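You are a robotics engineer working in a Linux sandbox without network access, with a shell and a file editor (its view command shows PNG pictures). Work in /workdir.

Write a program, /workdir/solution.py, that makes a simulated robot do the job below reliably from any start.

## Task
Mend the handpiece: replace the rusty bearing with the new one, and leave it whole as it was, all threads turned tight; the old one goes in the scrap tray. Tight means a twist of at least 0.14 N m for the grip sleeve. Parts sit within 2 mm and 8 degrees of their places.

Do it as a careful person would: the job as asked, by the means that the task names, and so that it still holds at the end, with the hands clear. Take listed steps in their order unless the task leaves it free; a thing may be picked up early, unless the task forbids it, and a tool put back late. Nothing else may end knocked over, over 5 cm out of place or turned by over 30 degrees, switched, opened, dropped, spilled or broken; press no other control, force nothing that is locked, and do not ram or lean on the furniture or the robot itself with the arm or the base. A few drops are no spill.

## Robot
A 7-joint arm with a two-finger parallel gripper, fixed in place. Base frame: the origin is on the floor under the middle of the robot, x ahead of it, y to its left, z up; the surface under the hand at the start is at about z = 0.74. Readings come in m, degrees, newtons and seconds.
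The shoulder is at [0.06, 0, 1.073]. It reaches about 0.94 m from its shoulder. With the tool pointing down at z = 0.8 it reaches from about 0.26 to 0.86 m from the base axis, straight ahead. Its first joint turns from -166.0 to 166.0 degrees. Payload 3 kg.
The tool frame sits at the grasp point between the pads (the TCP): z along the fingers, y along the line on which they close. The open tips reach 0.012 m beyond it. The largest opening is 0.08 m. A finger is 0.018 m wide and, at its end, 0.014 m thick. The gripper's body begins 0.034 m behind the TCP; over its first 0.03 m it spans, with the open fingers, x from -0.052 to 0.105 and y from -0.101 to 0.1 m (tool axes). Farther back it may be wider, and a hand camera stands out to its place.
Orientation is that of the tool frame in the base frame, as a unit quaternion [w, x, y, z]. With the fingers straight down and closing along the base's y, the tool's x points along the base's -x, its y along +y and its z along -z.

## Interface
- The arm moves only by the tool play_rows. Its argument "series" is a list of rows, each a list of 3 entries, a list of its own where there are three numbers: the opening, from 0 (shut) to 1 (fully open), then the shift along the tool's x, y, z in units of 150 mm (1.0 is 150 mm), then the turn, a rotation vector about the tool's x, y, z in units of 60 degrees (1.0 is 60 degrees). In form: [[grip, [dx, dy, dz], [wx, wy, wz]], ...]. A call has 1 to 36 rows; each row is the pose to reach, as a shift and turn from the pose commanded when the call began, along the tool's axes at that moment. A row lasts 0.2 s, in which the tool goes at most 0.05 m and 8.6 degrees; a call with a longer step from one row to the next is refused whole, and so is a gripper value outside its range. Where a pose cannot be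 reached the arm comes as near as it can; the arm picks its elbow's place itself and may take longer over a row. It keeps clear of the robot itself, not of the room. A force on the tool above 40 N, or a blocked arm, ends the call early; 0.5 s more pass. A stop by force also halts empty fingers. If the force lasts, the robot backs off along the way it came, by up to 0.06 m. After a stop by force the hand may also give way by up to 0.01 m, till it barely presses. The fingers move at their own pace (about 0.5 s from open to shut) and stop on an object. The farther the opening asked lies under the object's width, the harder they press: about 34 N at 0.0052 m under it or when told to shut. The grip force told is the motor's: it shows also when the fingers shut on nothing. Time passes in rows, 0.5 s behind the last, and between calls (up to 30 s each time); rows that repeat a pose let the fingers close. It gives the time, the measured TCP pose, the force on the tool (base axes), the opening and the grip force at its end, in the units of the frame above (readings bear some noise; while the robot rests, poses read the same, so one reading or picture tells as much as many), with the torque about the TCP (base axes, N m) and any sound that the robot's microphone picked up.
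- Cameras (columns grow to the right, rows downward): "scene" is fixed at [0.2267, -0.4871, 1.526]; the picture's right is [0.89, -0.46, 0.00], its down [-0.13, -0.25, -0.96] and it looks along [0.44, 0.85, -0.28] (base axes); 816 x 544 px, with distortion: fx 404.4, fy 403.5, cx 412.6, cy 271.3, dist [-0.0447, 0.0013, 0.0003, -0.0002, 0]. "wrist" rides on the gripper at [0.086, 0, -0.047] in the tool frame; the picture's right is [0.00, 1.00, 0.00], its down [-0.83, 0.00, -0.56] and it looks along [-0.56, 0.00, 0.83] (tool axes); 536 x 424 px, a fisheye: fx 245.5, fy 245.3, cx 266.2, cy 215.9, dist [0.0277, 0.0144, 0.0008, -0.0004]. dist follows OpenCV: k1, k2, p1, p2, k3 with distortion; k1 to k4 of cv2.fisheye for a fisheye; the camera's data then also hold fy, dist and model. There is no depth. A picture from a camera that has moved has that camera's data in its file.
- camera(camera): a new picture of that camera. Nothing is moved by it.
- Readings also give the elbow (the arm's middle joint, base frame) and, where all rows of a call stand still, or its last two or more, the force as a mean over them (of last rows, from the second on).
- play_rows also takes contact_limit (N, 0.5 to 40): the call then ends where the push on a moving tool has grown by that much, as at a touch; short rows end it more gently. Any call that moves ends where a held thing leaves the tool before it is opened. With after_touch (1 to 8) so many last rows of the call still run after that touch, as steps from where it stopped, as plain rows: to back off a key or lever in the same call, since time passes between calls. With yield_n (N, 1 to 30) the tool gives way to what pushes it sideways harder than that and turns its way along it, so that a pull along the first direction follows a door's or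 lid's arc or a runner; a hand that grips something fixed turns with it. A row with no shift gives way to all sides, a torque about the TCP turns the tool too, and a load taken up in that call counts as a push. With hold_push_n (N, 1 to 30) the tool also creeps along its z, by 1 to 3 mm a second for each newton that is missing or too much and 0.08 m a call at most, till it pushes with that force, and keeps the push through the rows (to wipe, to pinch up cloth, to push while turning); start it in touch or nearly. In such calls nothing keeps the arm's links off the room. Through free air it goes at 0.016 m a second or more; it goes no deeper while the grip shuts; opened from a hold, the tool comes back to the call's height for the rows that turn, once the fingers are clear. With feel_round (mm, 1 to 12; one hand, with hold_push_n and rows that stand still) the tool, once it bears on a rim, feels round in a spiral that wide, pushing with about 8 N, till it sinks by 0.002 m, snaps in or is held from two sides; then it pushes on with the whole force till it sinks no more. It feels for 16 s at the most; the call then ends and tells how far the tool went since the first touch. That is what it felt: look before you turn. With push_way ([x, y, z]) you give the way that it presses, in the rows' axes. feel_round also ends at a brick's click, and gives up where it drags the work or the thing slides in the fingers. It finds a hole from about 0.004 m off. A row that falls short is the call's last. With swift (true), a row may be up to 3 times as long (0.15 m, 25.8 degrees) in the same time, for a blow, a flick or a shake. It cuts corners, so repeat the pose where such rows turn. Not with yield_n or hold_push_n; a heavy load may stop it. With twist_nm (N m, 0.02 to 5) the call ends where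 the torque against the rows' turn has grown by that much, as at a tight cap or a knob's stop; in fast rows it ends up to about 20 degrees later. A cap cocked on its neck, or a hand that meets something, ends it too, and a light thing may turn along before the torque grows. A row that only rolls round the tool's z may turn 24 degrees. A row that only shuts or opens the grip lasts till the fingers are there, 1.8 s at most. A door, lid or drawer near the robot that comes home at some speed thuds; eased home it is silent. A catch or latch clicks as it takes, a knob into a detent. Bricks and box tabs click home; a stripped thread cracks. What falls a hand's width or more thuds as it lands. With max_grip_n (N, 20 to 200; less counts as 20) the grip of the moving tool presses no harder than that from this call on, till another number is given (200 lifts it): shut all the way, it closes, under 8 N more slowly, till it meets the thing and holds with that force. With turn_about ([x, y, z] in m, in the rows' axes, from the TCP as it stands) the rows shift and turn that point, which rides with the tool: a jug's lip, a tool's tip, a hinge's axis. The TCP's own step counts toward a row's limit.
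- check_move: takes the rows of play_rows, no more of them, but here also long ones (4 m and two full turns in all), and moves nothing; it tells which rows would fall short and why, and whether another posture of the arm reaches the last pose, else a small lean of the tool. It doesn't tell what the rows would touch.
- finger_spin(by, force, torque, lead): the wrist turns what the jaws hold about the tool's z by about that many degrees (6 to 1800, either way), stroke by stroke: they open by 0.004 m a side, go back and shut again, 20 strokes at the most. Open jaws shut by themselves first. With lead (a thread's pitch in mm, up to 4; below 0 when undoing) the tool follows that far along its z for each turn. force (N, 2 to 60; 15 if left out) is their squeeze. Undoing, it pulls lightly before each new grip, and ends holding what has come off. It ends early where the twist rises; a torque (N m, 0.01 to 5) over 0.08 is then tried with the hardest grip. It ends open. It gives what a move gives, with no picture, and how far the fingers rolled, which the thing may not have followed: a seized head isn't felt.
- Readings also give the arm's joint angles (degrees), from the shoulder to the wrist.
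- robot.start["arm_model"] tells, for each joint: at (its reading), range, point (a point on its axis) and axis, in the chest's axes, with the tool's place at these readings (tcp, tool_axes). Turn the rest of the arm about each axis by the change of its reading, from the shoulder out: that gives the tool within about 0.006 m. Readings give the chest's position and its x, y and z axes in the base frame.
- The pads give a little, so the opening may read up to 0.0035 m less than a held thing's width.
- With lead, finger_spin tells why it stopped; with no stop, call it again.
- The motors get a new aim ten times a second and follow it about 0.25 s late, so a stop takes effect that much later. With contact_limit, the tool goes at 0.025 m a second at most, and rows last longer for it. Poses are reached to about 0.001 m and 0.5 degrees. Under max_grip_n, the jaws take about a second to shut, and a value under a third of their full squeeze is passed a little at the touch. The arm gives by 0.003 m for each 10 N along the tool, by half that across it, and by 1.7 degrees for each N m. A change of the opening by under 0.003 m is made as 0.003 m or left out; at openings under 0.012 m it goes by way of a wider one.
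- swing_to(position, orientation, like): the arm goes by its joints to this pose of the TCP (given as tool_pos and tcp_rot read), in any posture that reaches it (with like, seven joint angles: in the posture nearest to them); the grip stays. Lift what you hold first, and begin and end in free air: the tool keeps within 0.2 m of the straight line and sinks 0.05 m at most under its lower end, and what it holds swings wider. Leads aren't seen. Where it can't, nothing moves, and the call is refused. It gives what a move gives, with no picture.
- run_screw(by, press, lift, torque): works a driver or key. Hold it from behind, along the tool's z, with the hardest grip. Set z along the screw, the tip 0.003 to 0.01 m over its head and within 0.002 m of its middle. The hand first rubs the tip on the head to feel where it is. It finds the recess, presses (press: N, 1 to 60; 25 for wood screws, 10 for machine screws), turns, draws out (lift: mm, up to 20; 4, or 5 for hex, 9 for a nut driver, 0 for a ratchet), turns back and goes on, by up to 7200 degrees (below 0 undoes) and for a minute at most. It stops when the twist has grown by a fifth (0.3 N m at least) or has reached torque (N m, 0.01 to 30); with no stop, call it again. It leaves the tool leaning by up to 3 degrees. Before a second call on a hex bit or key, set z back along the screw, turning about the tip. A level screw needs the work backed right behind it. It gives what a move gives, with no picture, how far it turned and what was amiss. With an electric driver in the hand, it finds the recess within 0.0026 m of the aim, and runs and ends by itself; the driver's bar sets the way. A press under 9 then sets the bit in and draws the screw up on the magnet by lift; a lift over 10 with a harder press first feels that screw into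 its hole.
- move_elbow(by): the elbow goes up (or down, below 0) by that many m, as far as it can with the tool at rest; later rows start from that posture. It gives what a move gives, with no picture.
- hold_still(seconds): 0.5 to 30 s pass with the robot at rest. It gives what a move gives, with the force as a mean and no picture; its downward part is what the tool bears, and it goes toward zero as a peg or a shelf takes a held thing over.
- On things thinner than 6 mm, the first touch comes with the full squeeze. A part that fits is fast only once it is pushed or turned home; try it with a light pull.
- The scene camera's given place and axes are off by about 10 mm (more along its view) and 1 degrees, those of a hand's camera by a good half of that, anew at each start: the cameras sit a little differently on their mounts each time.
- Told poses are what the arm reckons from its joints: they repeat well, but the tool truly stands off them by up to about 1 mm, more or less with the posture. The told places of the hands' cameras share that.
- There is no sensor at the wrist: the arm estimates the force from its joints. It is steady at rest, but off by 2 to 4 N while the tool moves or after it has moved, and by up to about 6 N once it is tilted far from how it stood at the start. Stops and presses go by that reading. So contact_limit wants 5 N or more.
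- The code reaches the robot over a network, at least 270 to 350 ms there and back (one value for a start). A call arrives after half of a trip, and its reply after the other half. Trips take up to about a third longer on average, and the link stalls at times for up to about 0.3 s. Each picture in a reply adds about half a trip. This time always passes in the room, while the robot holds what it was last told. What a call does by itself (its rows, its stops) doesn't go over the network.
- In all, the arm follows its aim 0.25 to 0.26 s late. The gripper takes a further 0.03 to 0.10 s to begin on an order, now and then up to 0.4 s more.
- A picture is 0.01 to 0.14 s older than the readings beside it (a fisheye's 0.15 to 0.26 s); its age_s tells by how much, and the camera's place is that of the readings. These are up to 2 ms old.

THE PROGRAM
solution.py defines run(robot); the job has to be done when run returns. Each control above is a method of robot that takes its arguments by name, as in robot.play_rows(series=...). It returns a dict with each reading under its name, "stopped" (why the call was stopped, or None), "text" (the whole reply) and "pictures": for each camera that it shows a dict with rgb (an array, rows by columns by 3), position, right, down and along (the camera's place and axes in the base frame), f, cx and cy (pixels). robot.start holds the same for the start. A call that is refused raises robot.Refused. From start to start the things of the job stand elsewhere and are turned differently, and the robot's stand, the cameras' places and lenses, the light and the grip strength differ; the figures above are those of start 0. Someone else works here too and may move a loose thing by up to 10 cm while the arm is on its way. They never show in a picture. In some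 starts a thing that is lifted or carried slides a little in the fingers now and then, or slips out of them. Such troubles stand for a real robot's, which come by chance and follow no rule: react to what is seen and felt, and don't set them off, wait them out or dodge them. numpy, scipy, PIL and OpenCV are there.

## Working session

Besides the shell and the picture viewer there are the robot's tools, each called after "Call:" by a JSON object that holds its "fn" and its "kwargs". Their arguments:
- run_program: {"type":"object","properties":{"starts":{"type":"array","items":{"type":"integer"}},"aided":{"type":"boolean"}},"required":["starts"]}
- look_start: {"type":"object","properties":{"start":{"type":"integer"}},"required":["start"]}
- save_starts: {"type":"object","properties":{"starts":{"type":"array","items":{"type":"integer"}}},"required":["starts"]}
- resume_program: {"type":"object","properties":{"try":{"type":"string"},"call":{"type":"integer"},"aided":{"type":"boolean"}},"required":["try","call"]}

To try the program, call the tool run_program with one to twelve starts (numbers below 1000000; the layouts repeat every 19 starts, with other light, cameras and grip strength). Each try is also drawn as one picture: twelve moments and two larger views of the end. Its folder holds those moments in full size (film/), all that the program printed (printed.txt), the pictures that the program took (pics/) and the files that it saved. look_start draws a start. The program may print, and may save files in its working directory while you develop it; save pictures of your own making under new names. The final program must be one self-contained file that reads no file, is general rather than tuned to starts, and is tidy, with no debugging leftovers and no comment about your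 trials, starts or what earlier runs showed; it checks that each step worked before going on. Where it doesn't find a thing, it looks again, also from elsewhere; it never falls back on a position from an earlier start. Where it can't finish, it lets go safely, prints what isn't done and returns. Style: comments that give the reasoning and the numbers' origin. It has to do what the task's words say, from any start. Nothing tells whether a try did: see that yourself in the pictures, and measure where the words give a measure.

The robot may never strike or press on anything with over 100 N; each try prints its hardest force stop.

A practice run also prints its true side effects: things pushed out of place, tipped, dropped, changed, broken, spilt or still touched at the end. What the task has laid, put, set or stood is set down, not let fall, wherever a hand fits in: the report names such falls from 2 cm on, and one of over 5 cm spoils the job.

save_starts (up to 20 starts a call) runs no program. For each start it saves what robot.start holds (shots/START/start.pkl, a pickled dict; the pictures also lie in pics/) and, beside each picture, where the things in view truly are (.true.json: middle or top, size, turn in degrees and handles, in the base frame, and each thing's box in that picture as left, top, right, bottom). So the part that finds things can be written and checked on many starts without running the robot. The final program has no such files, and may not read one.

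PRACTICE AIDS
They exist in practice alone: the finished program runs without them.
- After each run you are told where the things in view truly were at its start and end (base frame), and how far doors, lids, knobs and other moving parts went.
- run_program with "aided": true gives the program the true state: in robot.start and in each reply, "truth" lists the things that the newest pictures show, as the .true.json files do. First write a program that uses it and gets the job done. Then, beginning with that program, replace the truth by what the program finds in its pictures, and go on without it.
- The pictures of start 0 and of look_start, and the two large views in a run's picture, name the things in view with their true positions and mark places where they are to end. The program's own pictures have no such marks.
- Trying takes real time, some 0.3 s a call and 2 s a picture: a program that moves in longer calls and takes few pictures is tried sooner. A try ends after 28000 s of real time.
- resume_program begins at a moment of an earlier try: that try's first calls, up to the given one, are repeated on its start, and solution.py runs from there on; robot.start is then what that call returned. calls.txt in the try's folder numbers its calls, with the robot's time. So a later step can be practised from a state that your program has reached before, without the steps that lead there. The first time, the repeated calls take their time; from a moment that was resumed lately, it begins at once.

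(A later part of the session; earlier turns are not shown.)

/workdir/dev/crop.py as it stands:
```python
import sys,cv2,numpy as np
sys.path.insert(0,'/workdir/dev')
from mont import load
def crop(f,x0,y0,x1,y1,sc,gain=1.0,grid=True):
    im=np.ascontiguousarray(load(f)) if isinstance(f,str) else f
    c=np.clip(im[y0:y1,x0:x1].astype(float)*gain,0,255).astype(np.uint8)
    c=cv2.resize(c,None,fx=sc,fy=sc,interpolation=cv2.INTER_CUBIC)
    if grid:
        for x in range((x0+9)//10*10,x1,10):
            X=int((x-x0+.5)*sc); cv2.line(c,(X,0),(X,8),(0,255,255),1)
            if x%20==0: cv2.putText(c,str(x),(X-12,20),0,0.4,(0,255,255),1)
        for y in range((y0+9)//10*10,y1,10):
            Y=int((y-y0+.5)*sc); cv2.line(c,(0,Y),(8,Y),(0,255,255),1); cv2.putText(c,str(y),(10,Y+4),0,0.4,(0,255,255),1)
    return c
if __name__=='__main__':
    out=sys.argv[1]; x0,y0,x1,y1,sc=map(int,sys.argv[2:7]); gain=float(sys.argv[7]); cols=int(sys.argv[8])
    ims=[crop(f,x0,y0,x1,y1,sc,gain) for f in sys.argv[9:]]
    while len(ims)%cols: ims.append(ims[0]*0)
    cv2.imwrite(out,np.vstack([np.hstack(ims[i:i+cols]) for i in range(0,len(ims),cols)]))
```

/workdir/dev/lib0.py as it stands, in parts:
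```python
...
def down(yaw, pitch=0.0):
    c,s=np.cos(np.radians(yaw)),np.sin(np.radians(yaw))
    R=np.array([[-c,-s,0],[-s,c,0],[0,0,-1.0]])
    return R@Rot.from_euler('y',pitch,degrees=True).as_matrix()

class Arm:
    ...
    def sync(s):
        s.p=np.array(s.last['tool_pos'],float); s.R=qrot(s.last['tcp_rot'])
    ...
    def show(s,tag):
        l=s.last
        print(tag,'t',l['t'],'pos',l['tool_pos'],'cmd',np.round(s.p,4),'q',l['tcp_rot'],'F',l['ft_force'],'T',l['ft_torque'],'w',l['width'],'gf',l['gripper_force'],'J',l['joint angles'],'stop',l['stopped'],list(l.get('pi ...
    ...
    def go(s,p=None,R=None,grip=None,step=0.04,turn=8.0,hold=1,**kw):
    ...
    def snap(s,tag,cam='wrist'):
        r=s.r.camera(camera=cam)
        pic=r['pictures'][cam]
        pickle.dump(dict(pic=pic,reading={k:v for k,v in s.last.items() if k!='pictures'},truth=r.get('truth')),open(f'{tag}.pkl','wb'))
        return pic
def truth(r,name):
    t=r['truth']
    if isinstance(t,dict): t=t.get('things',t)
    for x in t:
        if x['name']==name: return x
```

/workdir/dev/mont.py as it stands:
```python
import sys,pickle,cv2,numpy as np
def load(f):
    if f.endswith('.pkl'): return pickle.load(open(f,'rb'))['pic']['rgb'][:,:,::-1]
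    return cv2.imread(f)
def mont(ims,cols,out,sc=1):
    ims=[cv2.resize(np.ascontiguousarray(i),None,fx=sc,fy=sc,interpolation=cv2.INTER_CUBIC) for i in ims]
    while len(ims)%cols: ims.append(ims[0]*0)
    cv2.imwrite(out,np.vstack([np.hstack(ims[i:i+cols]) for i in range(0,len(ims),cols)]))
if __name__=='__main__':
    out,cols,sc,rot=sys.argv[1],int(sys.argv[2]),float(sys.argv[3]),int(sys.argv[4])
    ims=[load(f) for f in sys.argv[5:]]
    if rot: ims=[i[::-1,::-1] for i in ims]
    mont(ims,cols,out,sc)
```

View /tmp/m.png

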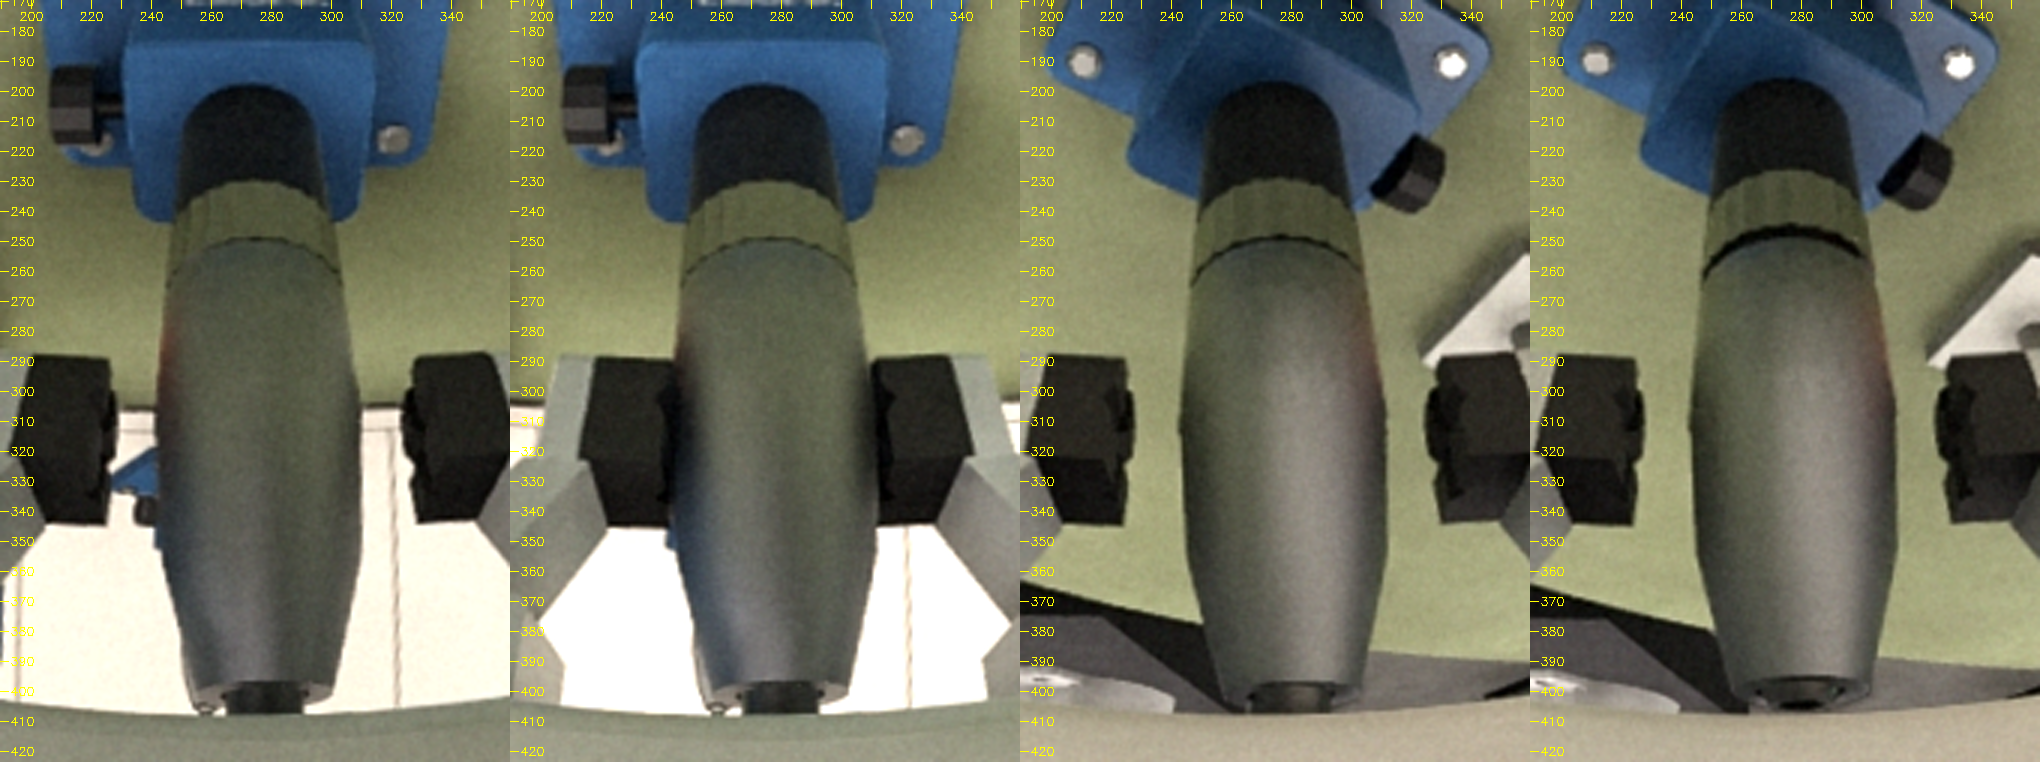

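```bash
cd /workdir; cat > dev/e4.py <<'EOF'
def tr(a,n):
    t=truth(a.last,n); print('   ',t)
def run(robot):
    a=Arm(robot)
    H=np.array([0.359,0.571,0]); yaw=45
    u=np.array([np.cos(np.radians(yaw)),np.sin(np.radians(yaw)),0]); v=np.array([-u[1],u[0],0]); Z=np.array([0,0,1.])
    for k in range(8):
        a.last=robot.finger_spin(by=-270,force=30,lead=-1.0); a.sync(); a.show('spin'); print(a.last['text'].split('chest axes')[1]); a.snap(f't{k}'); tr(a,'grip sleeve')
        if a.last['width']<0.028: break
EOF
cat dev/lib0.py dev/e4.py > solution.py
```

```text
(no output)
```

Call:
{"fn": "resume_program", "kwargs": {"try": "004_start0", "call": 49, "aided": true}}

```text
start 0: the program ran to its end; ended at 162 s after 2 calls; force stops 0; side effects: motor sleeve is still touched; picture: runs/005_start0/film.png
truly, at the start (base frame, m): new bearing middle [0.417, 0.454, 0.765], turned -42.0 degrees; grip sleeve middle [0.359, 0.571, 0.853], turned -45.0 degrees; rubber polisher middle [0.359, 0.571, 0.892], turned -45.0 degrees; scrap tray top [0.52, 0.527, 0.744], turned -49.0 degrees; parts board middle [0.246, 0.684, 0.754], turned -45.0 degrees; bearing holder middle [0.435, 0.438, 0.753], turned -42.0 degrees
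truly, at the end (base frame, m): new bearing middle [0.417, 0.454, 0.765], turned -42.0 degrees; grip sleeve middle [0.359, 0.572, 0.861], turned 14.0 degrees; rubber polisher middle [0.266, 0.664, 0.768], turned -45.0 degrees; scrap tray top [0.52, 0.527, 0.744], turned -49.0 degrees; bearing holder middle [0.435, 0.438, 0.753], turned -42.0 degrees; parts board middle [0.246, 0.685, 0.754], turned -45.0 degrees; scrap tray middle [0.52, 0.527, 0.751], turned -49.0 degrees; leaflet middle [0.539, 0.733, 0.873], turned -45.0 degrees
spin t 161.6 pos [0.3593, 0.5708, 0.8612] cmd [0.3593 0.5708 0.8612] q [-0.005, 0.605, 0.797, 0.001] F [0.2, 0.8, -0.2] T [-0.25, 0.06, -0.04] w 0.0262 gf 28.1 J [16.1, 47.9, 52.8, 103.1, -46.6, 53.6, -196.0] stop it has come off its thread and is still held []
: [[1.0, 0.0, 0.0], [0.0, 1.0, 0.0], [0.0, 0.0, 1.0]]
fingers rolled: -210.0
strokes: 2
stopped: it has come off its thread and is still held
    {'name': 'grip sleeve', 'centre': [0.359, 0.572, 0.861], 'size': [0.027, 0.027, 0.057], 'yaw': 14.0, 'tilt': 0, 'foot_top_z': [0.833, 0.89]}
```

```bash
cd /workdir; cat > dev/e5.py <<'EOF'
def tr(a,n):
    t=truth(a.last,n); print('   ',t)
def run(robot):
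    a=Arm(robot); a.grip=0
    H=np.array([0.359,0.571,0]); yaw=45
    u=np.array([np.cos(np.radians(yaw)),np.sin(np.radians(yaw)),0]); v=np.array([-u[1],u[0],0]); Z=np.array([0,0,1.])
    a.go(a.p+0.02*Z,step=0.005);a.show('up')
    a.go(a.p+0.02*Z,step=0.005);a.show('up')
    a.go(a.p+0.04*Z,step=0.005);a.show('up'); a.snap('u0'); tr(a,'grip sleeve'); tr(a,'rusty bearing')
    a.go(H+0.95*Z,down(yaw+120)); a.go(R=down(yaw)); a.show('back'); a.snap('u1')
    B=H+0.186*v
    a.go(B+0.95*Z); a.go(B+0.81*Z,step=0.03,hold=2); a.show('above'); a.snap('u2'); tr(a,'grip sleeve')
    a.go(B+0.77*Z,step=0.002,contact_limit=6); a.show('in'); a.snap('u3'); tr(a,'grip sleeve')
    a.go(grip=0.6,hold=2); a.show('open'); a.snap('u4'); tr(a,'grip sleeve')
    a.go(B+0.84*Z); a.snap('u5'); a.go(B+0.94*Z); 
    a.go(H+0.94*Z,grip=1); a.snap('b0'); print(a.last['truth'])
    a.go(H+0.90*Z,step=0.02); a.snap('b1')
    a.go(H+0.87*Z,step=0.02); a.snap('b2');a.show('bearing')
EOF
cat dev/lib0.py dev/e5.py > solution.py
```

```text
(no output)
```

Call:
{"fn": "resume_program", "kwargs": {"try": "005_start0", "call": 51, "aided": true}}

```text
start 0: the program ran to its end; ended at 201 s after 23 calls; force stops 0; side effects: none; picture: runs/006_start0/film.png
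truly, at the start (base frame, m): new bearing middle [0.417, 0.454, 0.765], turned -42.0 degrees; grip sleeve middle [0.359, 0.571, 0.853], turned -45.0 degrees; rubber polisher middle [0.359, 0.571, 0.892], turned -45.0 degrees; scrap tray top [0.52, 0.527, 0.744], turned -49.0 degrees; parts board middle [0.246, 0.684, 0.754], turned -45.0 degrees; bearing holder middle [0.435, 0.438, 0.753], turned -42.0 degrees
truly, at the end (base frame, m): new bearing middle [0.417, 0.454, 0.765], turned -42.0 degrees; grip sleeve middle [0.226, 0.702, 0.778], turned 133.0 degrees; rubber polisher middle [0.266, 0.664, 0.768], turned -45.0 degrees; rusty bearing middle [0.359, 0.571, 0.861], turned -45.0 degrees; scrap tray top [0.52, 0.527, 0.744], turned -49.0 degrees; bearing holder middle [0.435, 0.438, 0.753], turned -42.0 degrees; parts board middle [0.246, 0.685, 0.754], turned -45.0 degrees; scrap tray middle [0.52, 0.527, 0.751], turned -49.0 degrees; leaflet middle [0.539, 0.733, 0.873], turned -45.0 degrees
cmd [0.2275 0.7025 0.81  ] q [0.001, -0.383, 0.924, -0.001] F [0.7, 0.5, 0.5] T [-0.04, -0.07, 0.15] w 0.0262 gf 27.6 J [62.6, 51.4, 18.0, 82.3, -18.8, 49.3, 41.6] stop None []
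    {'name': 'grip sleeve', 'centre': [0.226, 0.701, 0.81], 'size': [0.027, 0.027, 0.057], 'yaw': 133.0, 'tilt': 1, 'foot_top_z': [0.781, 0.839]}
in t 187.9 pos [0.2268, 0.7022, 0.7786] cmd [0.2268 0.7022 0.7786] q [0.001, -0.383, 0.924, -0.001] F [-0.3, 0.5, 1.8] T [0.12, -0.1, 0.05] w 0.0262 gf 28.1 J [63.3, 54.9, 17.1, 80.8, -19.4, 47.2, 41.8] stop stopped in row 20: the force on the tool changed by as much as was asked; the commanded pose now lies on the row's line, as far along as the tool got []
    {'name': 'grip sleeve', 'centre': [0.226, 0.702, 0.779], 'size': [0.027, 0.027, 0.057], 'yaw': 133.0, 'tilt': 0, 'foot_top_z': [0.75, 0.807]}
open t 190.1 pos [0.2268, 0.7023, 0.7786] cmd [0.2268 0.7022 0.7786] q [0.001, -0.383, 0.924, -0.001] F [-0.1, 0.9, 1.4] T [0.13, -0.1, 0.05] w 0.0483 gf 0.0 J [63.3, 55.0, 17.1, 80.8, -19.4, 47.2, 41.8] stop None []
    {'name': 'grip sleeve', 'centre': [0.226, 0.702, 0.778], 'size': [0.027, 0.027, 0.057], 'yaw': 133.0, 'tilt': 0, 'foot_top_z': [0.75, 0.807]}
[{'name': 'new bearing', 'centre': [0.417, 0.454, 0.765], 'size': [0.017, 0.017, 0.006], 'yaw': -42.0, 'tilt': 0, 'foot_top_z': [0.762, 0.768]}, {'name': 'grip sleeve', 'centre': [0.226, 0.702, 0.778], 'size': [0.027, 0.027, 0.057], 'yaw': 133.0, 'tilt': 0, 'foot_top_z': [0.75, 0.807]}, {'name': 'rubber polisher', 'centre': [0.266, 0.664, 0.768], 'size': [0.019, 0.019, 0.035], 'yaw': -45.0, 'tilt': 3, 'foot_top_z': [0.749, 0.786]}, {'name': 'scrap tray', 'top': [0.52, 0.527, 0.744], 'size': [0.1, 0.07], 'yaw': -49.0}, {'name': 'bearing holder', 'centre': [0.435, 0.438, 0.753], 'size': [0.096, 0.056, 0.027], 'yaw': -42.0, 'tilt': 0, 'foot_top_z': [0.74, 0.767]}, {'name': 'parts board', 'centre': [0.246, 0.685, 0.754], 'size': [0.11, 0.056, 0.028], 'yaw': -45.0, 'tilt': 0, 'foot_top_z':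 [0.74, 0.768]}, {'name': 'scrap tray', 'centre': [0.52, 0.527, 0.751], 'size': [0.11, 0.08, 0.022], 'yaw': -49.0, 'tilt': 0, 'foot_top_z': [0.74, 0.762]}, {'name': 'leaflet', 'centre': [0.539, 0.733, 0.873], 'size': [0.42, 0.193, 0.265], 'yaw': -45.0, 'tilt': 0, 'foot_top_z': [0.74, 1.005]}]
bearing t 200.1 pos [0.3597, 0.571, 0.8689] cmd [0.359 0.571 0.87 ] q [0.001, -0.383, 0.924, -0.001] F [-0.8, 0.6, 0.4] T [0.09, -0.05, 0.03] w 0.0802 gf 0.0 J [45.9, 32.7, 17.8, 105.4, -14.0, 44.1, 26.2] stop None []
```

```bash
cd /workdir/runs/006_start0; cat printed.txt | cut -c1-260;  python3 /workdir/dev/crop.py /tmp/m.png 190 170 360 424 3 1.4 4 u0.pkl u2.pkl u3.pkl u4.pkl u5.pkl b0.pkl b1.pkl b2.pkl
```

```text
up t 164.1 pos [0.3592, 0.5705, 0.8816] cmd [0.3596 0.5708 0.8812] q [-0.005, 0.605, 0.797, 0.001] F [-1.2, 1.0, 1.8] T [-0.12, -0.24, -0.07] w 0.0262 gf 28.0 J [15.0, 46.1, 54.5, 103.2, -45.0, 55.1, -196.7] stop None []
up t 166.1 pos [0.3593, 0.5704, 0.9018] cmd [0.3596 0.5708 0.9012] q [-0.005, 0.605, 0.797, 0.001] F [-0.3, 1.6, 1.1] T [-0.03, -0.12, -0.23] w 0.0262 gf 27.6 J [14.0, 44.5, 56.2, 103.2, -43.4, 56.7, -197.5] stop None []
up t 168.9 pos [0.3591, 0.5702, 0.9416] cmd [0.3596 0.5708 0.9412] q [-0.005, 0.605, 0.797, 0.001] F [-1.1, 1.6, 0.7] T [-0.16, -0.07, -0.15] w 0.0262 gf 27.9 J [12.0, 41.4, 59.4, 102.5, -40.3, 60.1, -199.1] stop None []
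    {'name': 'grip sleeve', 'centre': [0.359, 0.571, 0.942], 'size': [0.027, 0.027, 0.057], 'yaw': 13.0, 'tilt': 0, 'foot_top_z': [0.913, 0.97]}
    None
back t 177.9 pos [0.3591, 0.5706, 0.9505] cmd [0.359 0.571 0.95 ] q [0.001, -0.386, 0.923, -0.001] F [-0.2, -1.0, 2.2] T [0.16, -0.22, -0.08] w 0.0262 gf 27.0 J [44.1, 25.2, 20.3, 104.1, -10.9, 52.6, 23.8] stop None []
above t 182.7 pos [0.2268, 0.7014, 0.8099] cmd [0.2275 0.7025 0.81  ] q [0.001, -0.383, 0.924, -0.001] F [0.7, 0.5, 0.5] T [-0.04, -0.07, 0.15] w 0.0262 gf 27.6 J [62.6, 51.4, 18.0, 82.3, -18.8, 49.3, 41.6] stop None []
    {'name': 'grip sleeve', 'centre': [0.226, 0.701, 0.81], 'size': [0.027, 0.027, 0.057], 'yaw': 133.0, 'tilt': 1, 'foot_top_z': [0.781, 0.839]}
in t 187.9 pos [0.2268, 0.7022, 0.7786] cmd [0.2268 0.7022 0.7786] q [0.001, -0.383, 0.924, -0.001] F [-0.3, 0.5, 1.8] T [0.12, -0.1, 0.05] w 0.0262 gf 28.1 J [63.3, 54.9, 17.1, 80.8, -19.4, 47.2, 41.8] stop stopped in row 20: the force on the tool changed by 
    {'name': 'grip sleeve', 'centre': [0.226, 0.702, 0.779], 'size': [0.027, 0.027, 0.057], 'yaw': 133.0, 'tilt': 0, 'foot_top_z': [0.75, 0.807]}
open t 190.1 pos [0.2268, 0.7023, 0.7786] cmd [0.2268 0.7022 0.7786] q [0.001, -0.383, 0.924, -0.001] F [-0.1, 0.9, 1.4] T [0.13, -0.1, 0.05] w 0.0483 gf 0.0 J [63.3, 55.0, 17.1, 80.8, -19.4, 47.2, 41.8] stop None []
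    {'name': 'grip sleeve', 'centre': [0.226, 0.702, 0.778], 'size': [0.027, 0.027, 0.057], 'yaw': 133.0, 'tilt': 0, 'foot_top_z': [0.75, 0.807]}
[{'name': 'new bearing', 'centre': [0.417, 0.454, 0.765], 'size': [0.017, 0.017, 0.006], 'yaw': -42.0, 'tilt': 0, 'foot_top_z': [0.762, 0.768]}, {'name': 'grip sleeve', 'centre': [0.226, 0.702, 0.778], 'size': [0.027, 0.027, 0.057], 'yaw': 133.0, 'tilt': 0, 'f
bearing t 200.1 pos [0.3597, 0.571, 0.8689] cmd [0.359 0.571 0.87 ] q [0.001, -0.383, 0.924, -0.001] F [-0.8, 0.6, 0.4] T [0.09, -0.05, 0.03] w 0.0802 gf 0.0 J [45.9, 32.7, 17.8, 105.4, -14.0, 44.1, 26.2] stop None []
```

View /tmp/m.png

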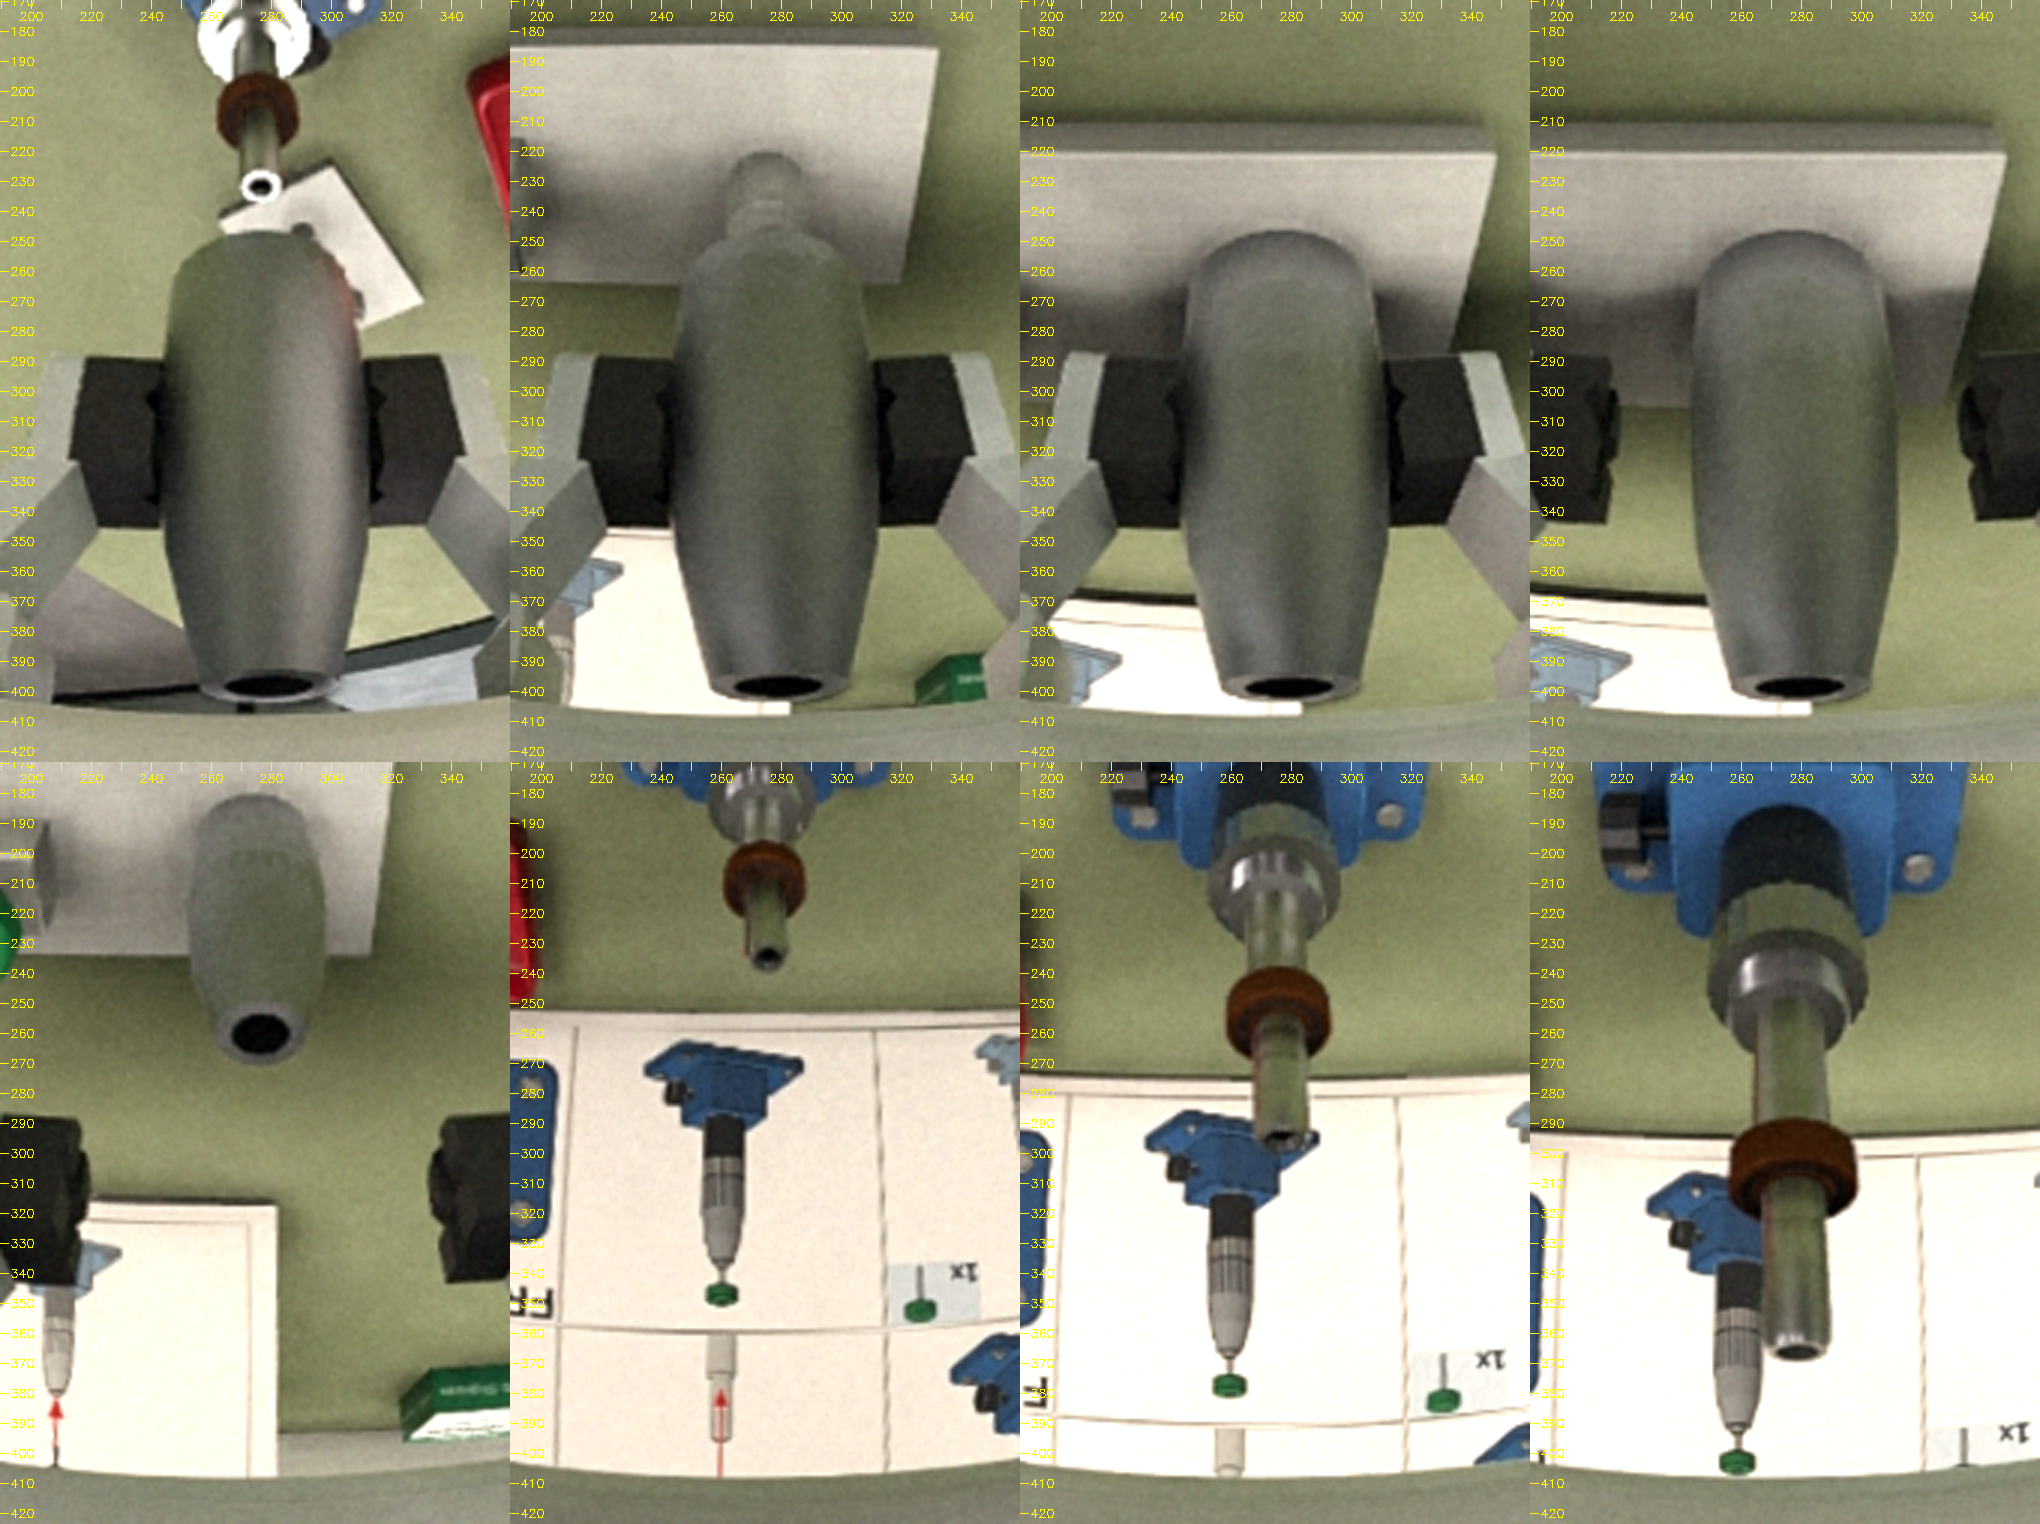

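```bash
cd /workdir; cat >> dev/lib0.py <<'EOF'
def tr(a,n):
    t=truth(a.last,n); print('   ',t)
def settle(a,p,n=4,tol=0.00025):
    p=np.array(p,float)
    for k in range(n):
        e=p-a.pos
        if np.linalg.norm(e[:2])<tol and abs(e[2])<0.0006: break
        a.go(a.p+e,hold=1); a.show('  settle')
EOF
cat > dev/e6.py <<'EOF'
def run(robot):
    a=Arm(robot)
    H=np.array([0.359,0.571,0]); yaw=45
    u=np.array([np.cos(np.radians(yaw)),np.sin(np.radians(yaw)),0]); v=np.array([-u[1],u[0],0]); Z=np.array([0,0,1.])
    a.go(H+0.863*Z,down(yaw),grip=0.5,step=0.004); a.show('at'); settle(a,H+0.863*Z)
    a.go(grip=0.0,max_grip_n=200,hold=3); a.show('gripped'); a.snap('r1'); tr(a,'rusty bearing')
    for k in range(6):
        a.go(a.p+0.002*Z,step=0.001,hold=2); a.show('pull'); tr(a,'rusty bearing')
    a.go(H+0.92*Z,step=0.005); a.show('out'); a.snap('r2'); tr(a,'rusty bearing')
    T=np.array([0.52,0.527,0])
    a.go(T+0.92*Z); a.go(T+0.79*Z); a.go(T+0.75*Z,step=0.004,contact_limit=6); a.show('tray'); a.snap('r3'); tr(a,'rusty bearing')
    a.go(a.p+0.001*Z); a.go(grip=0.4,hold=2); print(a.last['text']); a.snap('r4'); tr(a,'rusty bearing')
    a.go(T+0.83*Z); a.snap('r5')
    N=np.array([0.417,0.454,0])
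    a.go(N+0.83*Z,grip=0.5); a.go(N+0.79*Z,step=0.02); a.snap('n0'); a.go(N+0.765*Z,step=0.005); settle(a,N+0.765*Z); a.snap('n1')
    a.go(grip=0.0,hold=3); a.show('gripped'); a.snap('n2'); tr(a,'new bearing')
    a.go(N+0.79*Z,step=0.004); a.show('lifted'); a.snap('n3'); tr(a,'new bearing')
    a.go(N+0.92*Z); a.go(H+0.92*Z); a.go(H+0.895*Z,step=0.01); settle(a,H+0.895*Z); a.snap('n4'); tr(a,'new bearing')
    a.go(H+0.855*Z,step=0.002,contact_limit=6); a.show('on'); a.snap('n5'); tr(a,'new bearing')
EOF
cat dev/lib0.py dev/e6.py > solution.py
```

```text
(no output)
```

Call:
{"fn": "resume_program", "kwargs": {"try": "006_start0", "call": 74, "aided": true}}

```text
start 0: the program ran to its end; ended at 270 s after 47 calls; force stops 0; side effects: motor bearing is still touched; picture: runs/007_start0/film.png
truly, at the start (base frame, m): new bearing middle [0.417, 0.454, 0.765], turned -42.0 degrees; grip sleeve middle [0.359, 0.571, 0.853], turned -45.0 degrees; rubber polisher middle [0.359, 0.571, 0.892], turned -45.0 degrees; scrap tray top [0.52, 0.527, 0.744], turned -49.0 degrees; parts board middle [0.246, 0.684, 0.754], turned -45.0 degrees; bearing holder middle [0.435, 0.438, 0.753], turned -42.0 degrees
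truly, at the end (base frame, m): new bearing middle [0.359, 0.571, 0.861], turned -41.0 degrees; grip sleeve middle [0.226, 0.702, 0.778], turned 133.0 degrees; rubber polisher middle [0.266, 0.664, 0.768], turned -45.0 degrees; rusty bearing middle [0.438, 0.553, 0.743], turned -76.0 degrees; scrap tray top [0.521, 0.528, 0.744], turned -49.0 degrees; bearing holder middle [0.435, 0.438, 0.753], turned -42.0 degrees; parts board middle [0.246, 0.685, 0.754], turned -45.0 degrees; scrap tray middle [0.521, 0.528, 0.751], turned -49.0 degrees; leaflet middle [0.539, 0.733, 0.873], turned -45.0 degrees
 26.5, 17.9] stop None []
  settle t 247.4 pos [0.4173, 0.4541, 0.7646] cmd [0.4171 0.4542 0.7652] q [0.0, -0.383, 0.924, 0.001] F [0.4, 0.8, 1.5] T [0.14, 0.06, -0.04] w 0.0399 gf 0.0 J [38.0, 36.4, 12.6, 118.7, -16.5, 26.5, 17.9] stop None []
gripped t 249.8 pos [0.4173, 0.4541, 0.7645] cmd [0.4171 0.4542 0.7652] q [0.0, -0.383, 0.924, 0.001] F [0.5, 0.7, 1.5] T [0.15, 0.09, -0.06] w 0.016 gf 34.1 J [38.0, 36.4, 12.6, 118.7, -16.5, 26.5, 17.9] stop None []
    {'name': 'new bearing', 'centre': [0.417, 0.454, 0.765], 'size': [0.017, 0.017, 0.006], 'yaw': -41.0, 'tilt': 0, 'foot_top_z': [0.762, 0.769]}
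lifted t 252.7 pos [0.4172, 0.4538, 0.79] cmd [0.417 0.454 0.79 ] q [0.0, -0.383, 0.924, 0.001] F [-0.2, 1.1, 1.0] T [0.13, 0.09, -0.09] w 0.016 gf 33.7 J [37.0, 32.9, 13.8, 119.9, -15.3, 28.9, 17.1] stop None []
    {'name': 'new bearing', 'centre': [0.417, 0.454, 0.791], 'size': [0.017, 0.017, 0.006], 'yaw': -41.0, 'tilt': 0, 'foot_top_z': [0.788, 0.794]}
  settle t 259.8 pos [0.359, 0.5704, 0.895] cmd [0.3591 0.5715 0.8952] q [0.0, -0.383, 0.924, 0.001] F [1.4, 3.6, 1.9] T [-0.18, 0.05, -0.01] w 0.016 gf 33.6 J [44.2, 30.1, 19.8, 105.5, -13.3, 46.6, 25.6] stop None []
  settle t 261.1 pos [0.3586, 0.5716, 0.8948] cmd [0.3591 0.5721 0.8952] q [0.0, -0.383, 0.924, 0.001] F [0.7, 1.8, 1.1] T [0.08, -0.1, -0.02] w 0.016 gf 34.0 J [44.3, 30.3, 19.8, 105.3, -13.4, 46.7, 25.7] stop None []
  settle t 262.4 pos [0.3596, 0.5709, 0.895] cmd [0.3595 0.5715 0.8954] q [0.0, -0.383, 0.924, 0.001] F [0.1, 2.1, 1.8] T [0.08, -0.15, -0.07] w 0.016 gf 34.0 J [44.2, 30.3, 19.8, 105.3, -13.4, 46.7, 25.6] stop None []
  settle t 263.7 pos [0.3586, 0.5715, 0.8947] cmd [0.3589 0.5716 0.8954] q [0.0, -0.383, 0.924, 0.001] F [0.3, 2.7, 1.0] T [0.04, -0.13, -0.01] w 0.016 gf 34.0 J [44.3, 30.3, 19.8, 105.3, -13.4, 46.7, 25.7] stop None []
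    {'name': 'new bearing', 'centre': [0.358, 0.572, 0.896], 'size': [0.017, 0.017, 0.006], 'yaw': -41.0, 'tilt': 0, 'foot_top_z': [0.892, 0.899]}
on t 269.2 pos [0.3594, 0.5707, 0.8604] cmd [0.3594 0.5707 0.8604] q [0.0, -0.383, 0.924, 0.001] F [-0.6, -0.4, 3.1] T [0.37, -0.14, 0.11] w 0.016 gf 34.3 J [45.0, 33.7, 18.7, 105.5, -14.8, 43.2, 26.5] stop stopped in row 20: the force on the tool changed by as much as was asked; the commanded pose now lies on the row's line, as far along as the tool got []
    {'name': 'new bearing', 'centre': [0.359, 0.571, 0.861], 'size': [0.017, 0.017, 0.006], 'yaw': -41.0, 'tilt': 0, 'foot_top_z': [0.858, 0.865]}
```

```bash
cd /workdir/runs/007_start0; cat printed.txt | cut -c1-200;  python3 /workdir/dev/crop.py /tmp/m.png 200 210 350 380 3 1.4 4 r1.pkl r2.pkl r3.pkl r4.pkl r5.pkl n0.pkl n1.pkl n2.pkl n3.pkl n4.pkl n5.pkl
```

```text
at t 202.0 pos [0.3587, 0.5715, 0.8631] cmd [0.359 0.571 0.863] q [0.001, -0.383, 0.924, -0.001] F [0.6, 1.7, 3.1] T [-0.13, 0.09, 0.03] w 0.0399 gf 0.0 J [46.1, 33.3, 17.6, 105.4, -14.3, 43.4, 26.4] 
  settle t 203.2 pos [0.3592, 0.5701, 0.8633] cmd [0.3593 0.5705 0.8629] q [0.001, -0.383, 0.924, -0.001] F [0.4, 0.6, 2.0] T [-0.03, 0.08, -0.17] w 0.0399 gf 0.1 J [46.0, 33.1, 17.7, 105.7, -14.2, 43
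  settle t 204.5 pos [0.3587, 0.5715, 0.8631] cmd [0.3591 0.5714 0.8626] q [0.001, -0.383, 0.924, -0.001] F [0.5, 0.5, 2.8] T [-0.04, 0.11, -0.02] w 0.0399 gf 0.0 J [46.1, 33.3, 17.6, 105.4, -14.3, 43
  settle t 205.8 pos [0.3598, 0.571, 0.8631] cmd [0.3594 0.5709 0.8625] q [0.001, -0.383, 0.924, -0.001] F [0.0, -0.4, 2.9] T [0.09, 0.12, -0.03] w 0.0399 gf 0.0 J [46.0, 33.3, 17.6, 105.4, -14.2, 43.
  settle t 207.0 pos [0.3586, 0.5715, 0.8631] cmd [0.3586 0.5709 0.8624] q [0.001, -0.383, 0.924, -0.001] F [0.4, -0.7, 2.6] T [0.16, 0.14, -0.07] w 0.0399 gf 0.0 J [46.1, 33.3, 17.6, 105.4, -14.3, 43
gripped t 208.9 pos [0.3586, 0.5704, 0.8633] cmd [0.3586 0.5709 0.8624] q [-0.002, -0.383, 0.924, 0.002] F [1.0, 1.6, 1.0] T [0.02, 0.11, -0.05] w 0.016 gf 33.9 J [45.7, 33.2, 18.0, 105.7, -13.8, 43.3
    {'name': 'rusty bearing', 'centre': [0.359, 0.572, 0.861], 'size': [0.017, 0.017, 0.006], 'yaw': -46.0, 'tilt': 0, 'foot_top_z': [0.858, 0.865]}
pull t 211.2 pos [0.3586, 0.5705, 0.8641] cmd [0.3586 0.5709 0.8644] q [-0.002, -0.383, 0.924, 0.002] F [-0.7, 1.0, 1.5] T [-0.02, -0.07, -0.08] w 0.016 gf 33.8 J [45.7, 33.1, 18.0, 105.7, -13.7, 43.4
    {'name': 'rusty bearing', 'centre': [0.359, 0.572, 0.862], 'size': [0.017, 0.017, 0.006], 'yaw': -46.0, 'tilt': 0, 'foot_top_z': [0.859, 0.866]}
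pull t 213.1 pos [0.3583, 0.5703, 0.8662] cmd [0.3586 0.5709 0.8664] q [-0.002, -0.383, 0.924, 0.002] F [-1.5, 0.7, 2.6] T [0.08, -0.23, -0.05] w 0.016 gf 34.0 J [45.6, 32.9, 18.1, 105.7, -13.6, 43.6,
    {'name': 'rusty bearing', 'centre': [0.359, 0.571, 0.864], 'size': [0.017, 0.017, 0.006], 'yaw': -46.0, 'tilt': 0, 'foot_top_z': [0.861, 0.868]}
pull t 214.9 pos [0.3586, 0.5707, 0.8684] cmd [0.3586 0.5709 0.8684] q [-0.002, -0.383, 0.924, 0.002] F [-1.0, -2.0, 1.1] T [0.09, -0.04, -0.13] w 0.016 gf 34.2 J [45.6, 32.7, 18.1, 105.6, -13.6, 43.9
    {'name': 'rusty bearing', 'centre': [0.359, 0.572, 0.867], 'size': [0.017, 0.017, 0.006], 'yaw': -46.0, 'tilt': 0, 'foot_top_z': [0.863, 0.87]}
pull t 216.7 pos [0.3585, 0.5704, 0.8705] cmd [0.3586 0.5709 0.8704] q [-0.002, -0.383, 0.924, 0.002] F [0.6, 1.3, 0.8] T [0.01, 0.03, -0.15] w 0.016 gf 34.1 J [45.5, 32.5, 18.2, 105.6, -13.5, 44.0, 2
    {'name': 'rusty bearing', 'centre': [0.359, 0.572, 0.869], 'size': [0.017, 0.017, 0.006], 'yaw': -46.0, 'tilt': 0, 'foot_top_z': [0.865, 0.872]}
pull t 218.6 pos [0.3584, 0.5705, 0.8723] cmd [0.3586 0.5709 0.8724] q [-0.002, -0.383, 0.924, 0.002] F [-1.0, 1.4, 1.1] T [-0.06, -0.13, 0.0] w 0.016 gf 33.8 J [45.5, 32.3, 18.2, 105.6, -13.4, 44.2, 
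    {'name': 'rusty bearing', 'centre': [0.359, 0.572, 0.871], 'size': [0.017, 0.017, 0.006], 'yaw': -46.0, 'tilt': 0, 'foot_top_z': [0.867, 0.874]}
pull t 220.5 pos [0.3587, 0.5706, 0.8745] cmd [0.3586 0.5709 0.8744] q [-0.002, -0.383, 0.924, 0.002] F [-1.1, 1.0, 1.1] T [0.01, -0.25, 0.05] w 0.016 gf 33.6 J [45.4, 32.1, 18.3, 105.6, -13.3, 44.4, 
    {'name': 'rusty bearing', 'centre': [0.359, 0.572, 0.873], 'size': [0.017, 0.017, 0.006], 'yaw': -46.0, 'tilt': 0, 'foot_top_z': [0.869, 0.876]}
out t 223.5 pos [0.3593, 0.5705, 0.9206] cmd [0.359 0.571 0.92 ] q [-0.002, -0.383, 0.924, 0.002] F [0.0, 1.9, 1.4] T [-0.02, 0.08, -0.07] w 0.016 gf 33.9 J [44.5, 27.7, 19.6, 105.0, -11.4, 49.2, 24.5
    {'name': 'rusty bearing', 'centre': [0.36, 0.572, 0.919], 'size': [0.017, 0.017, 0.006], 'yaw': -46.0, 'tilt': 0, 'foot_top_z': [0.916, 0.922]}
tray t 230.7 pos [0.5204, 0.5278, 0.7563] cmd [0.5204 0.5278 0.7563] q [0.0, -0.383, 0.924, 0.001] F [-0.2, 1.8, 2.5] T [-0.12, 0.0, -0.16] w 0.0 gf 26.7 J [38.4, 53.2, 12.4, 87.0, -14.9, 41.5, 12.1] 
    {'name': 'rusty bearing', 'centre': [0.438, 0.553, 0.743], 'size': [0.017, 0.017, 0.006], 'yaw': -76.0, 'tilt': 0, 'foot_top_z': [0.74, 0.746]}
t: 234.1
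tool_pos: [0.5202, 0.5278, 0.7573]
tcp_rot: [0.0, -0.383, 0.924, 0.001]
ft_force: [-0.8, 1.0, 1.5]
mean force: [-0.91, 0.9, 1.48]
ft_torque: [-0.04, -0.09, -0.13]
width: 0.0319
gripper_force: 0.2
joint angles: [38.3, 53.0, 12.5, 87.1, -14.9, 41.5, 12.0]
elbow: [0.2851, 0.2009, 1.1991]
joints allow a turn about the tool's z of: [140.0, -240.0]
chest position: [0.0003, 0.0001, 1.073]
chest axes: [[1.0, 0.0, 0.0], [0.0, 1.0, 0.0], [0.0, 0.0, 1.0]]
    {'name': 'rusty bearing', 'centre': [0.438, 0.553, 0.743], 'size': [0.017, 0.017, 0.006], 'yaw': -76.0, 'tilt': 0, 'foot_top_z': [0.74, 0.746]}
  settle t 243.7 pos [0.4169, 0.453, 0.7653] cmd [0.4167 0.4538 0.7656] q [0.0, -0.383, 0.924, 0.001] F [0.3, 1.3, 1.1] T [0.15, 0.02, 0.05] w 0.0399 gf 0.0 J [37.9, 36.1, 12.6, 119.0, -16.5, 26.5, 17
  settle t 245.0 pos [0.4164, 0.4545, 0.7655] cmd [0.4168 0.4548 0.7653] q [0.0, -0.383, 0.924, 0.001] F [-1.1, 1.8, 0.8] T [0.16, -0.08, -0.06] w 0.0399 gf 0.0 J [38.1, 36.2, 12.6, 118.8, -16.5, 26.6
  settle t 246.2 pos [0.4173, 0.4541, 0.7646] cmd [0.4174 0.4543 0.7648] q [0.0, -0.383, 0.924, 0.001] F [0.3, 0.7, 1.3] T [0.15, 0.06, -0.05] w 0.0399 gf 0.2 J [38.0, 36.4, 12.6, 118.7, -16.5, 26.5, 
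  settle t 247.4 pos [0.4173, 0.4541, 0.7646] cmd [0.4171 0.4542 0.7652] q [0.0, -0.383, 0.924, 0.001] F [0.4, 0.8, 1.5] T [0.14, 0.06, -0.04] w 0.0399 gf 0.0 J [38.0, 36.4, 12.6, 118.7, -16.5, 26.5, 
gripped t 249.8 pos [0.4173, 0.4541, 0.7645] cmd [0.4171 0.4542 0.7652] q [0.0, -0.383, 0.924, 0.001] F [0.5, 0.7, 1.5] T [0.15, 0.09, -0.06] w 0.016 gf 34.1 J [38.0, 36.4, 12.6, 118.7, -16.5, 26.5, 1
    {'name': 'new bearing', 'centre': [0.417, 0.454, 0.765], 'size': [0.017, 0.017, 0.006], 'yaw': -41.0, 'tilt': 0, 'foot_top_z': [0.762, 0.769]}
lifted t 252.7 pos [0.4172, 0.4538, 0.79] cmd [0.417 0.454 0.79 ] q [0.0, -0.383, 0.924, 0.001] F [-0.2, 1.1, 1.0] T [0.13, 0.09, -0.09] w 0.016 gf 33.7 J [37.0, 32.9, 13.8, 119.9, -15.3, 28.9, 17.1] 
    {'name': 'new bearing', 'centre': [0.417, 0.454, 0.791], 'size': [0.017, 0.017, 0.006], 'yaw': -41.0, 'tilt': 0, 'foot_top_z': [0.788, 0.794]}
  settle t 259.8 pos [0.359, 0.5704, 0.895] cmd [0.3591 0.5715 0.8952] q [0.0, -0.383, 0.924, 0.001] F [1.4, 3.6, 1.9] T [-0.18, 0.05, -0.01] w 0.016 gf 33.6 J [44.2, 30.1, 19.8, 105.5, -13.3, 46.6, 2
  settle t 261.1 pos [0.3586, 0.5716, 0.8948] cmd [0.3591 0.5721 0.8952] q [0.0, -0.383, 0.924, 0.001] F [0.7, 1.8, 1.1] T [0.08, -0.1, -0.02] w 0.016 gf 34.0 J [44.3, 30.3, 19.8, 105.3, -13.4, 46.7, 
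  settle t 262.4 pos [0.3596, 0.5709, 0.895] cmd [0.3595 0.5715 0.8954] q [0.0, -0.383, 0.924, 0.001] F [0.1, 2.1, 1.8] T [0.08, -0.15, -0.07] w 0.016 gf 34.0 J [44.2, 30.3, 19.8, 105.3, -13.4, 46.7, 
  settle t 263.7 pos [0.3586, 0.5715, 0.8947] cmd [0.3589 0.5716 0.8954] q [0.0, -0.383, 0.924, 0.001] F [0.3, 2.7, 1.0] T [0.04, -0.13, -0.01] w 0.016 gf 34.0 J [44.3, 30.3, 19.8, 105.3, -13.4, 46.7,
    {'name': 'new bearing', 'centre': [0.358, 0.572, 0.896], 'size': [0.017, 0.017, 0.006], 'yaw': -41.0, 'tilt': 0, 'foot_top_z': [0.892, 0.899]}
on t 269.2 pos [0.3594, 0.5707, 0.8604] cmd [0.3594 0.5707 0.8604] q [0.0, -0.383, 0.924, 0.001] F [-0.6, -0.4, 3.1] T [0.37, -0.14, 0.11] w 0.016 gf 34.3 J [45.0, 33.7, 18.7, 105.5, -14.8, 43.2, 26.5
    {'name': 'new bearing', 'centre': [0.359, 0.571, 0.861], 'size': [0.017, 0.017, 0.006], 'yaw': -41.0, 'tilt': 0, 'foot_top_z': [0.858, 0.865]}
```

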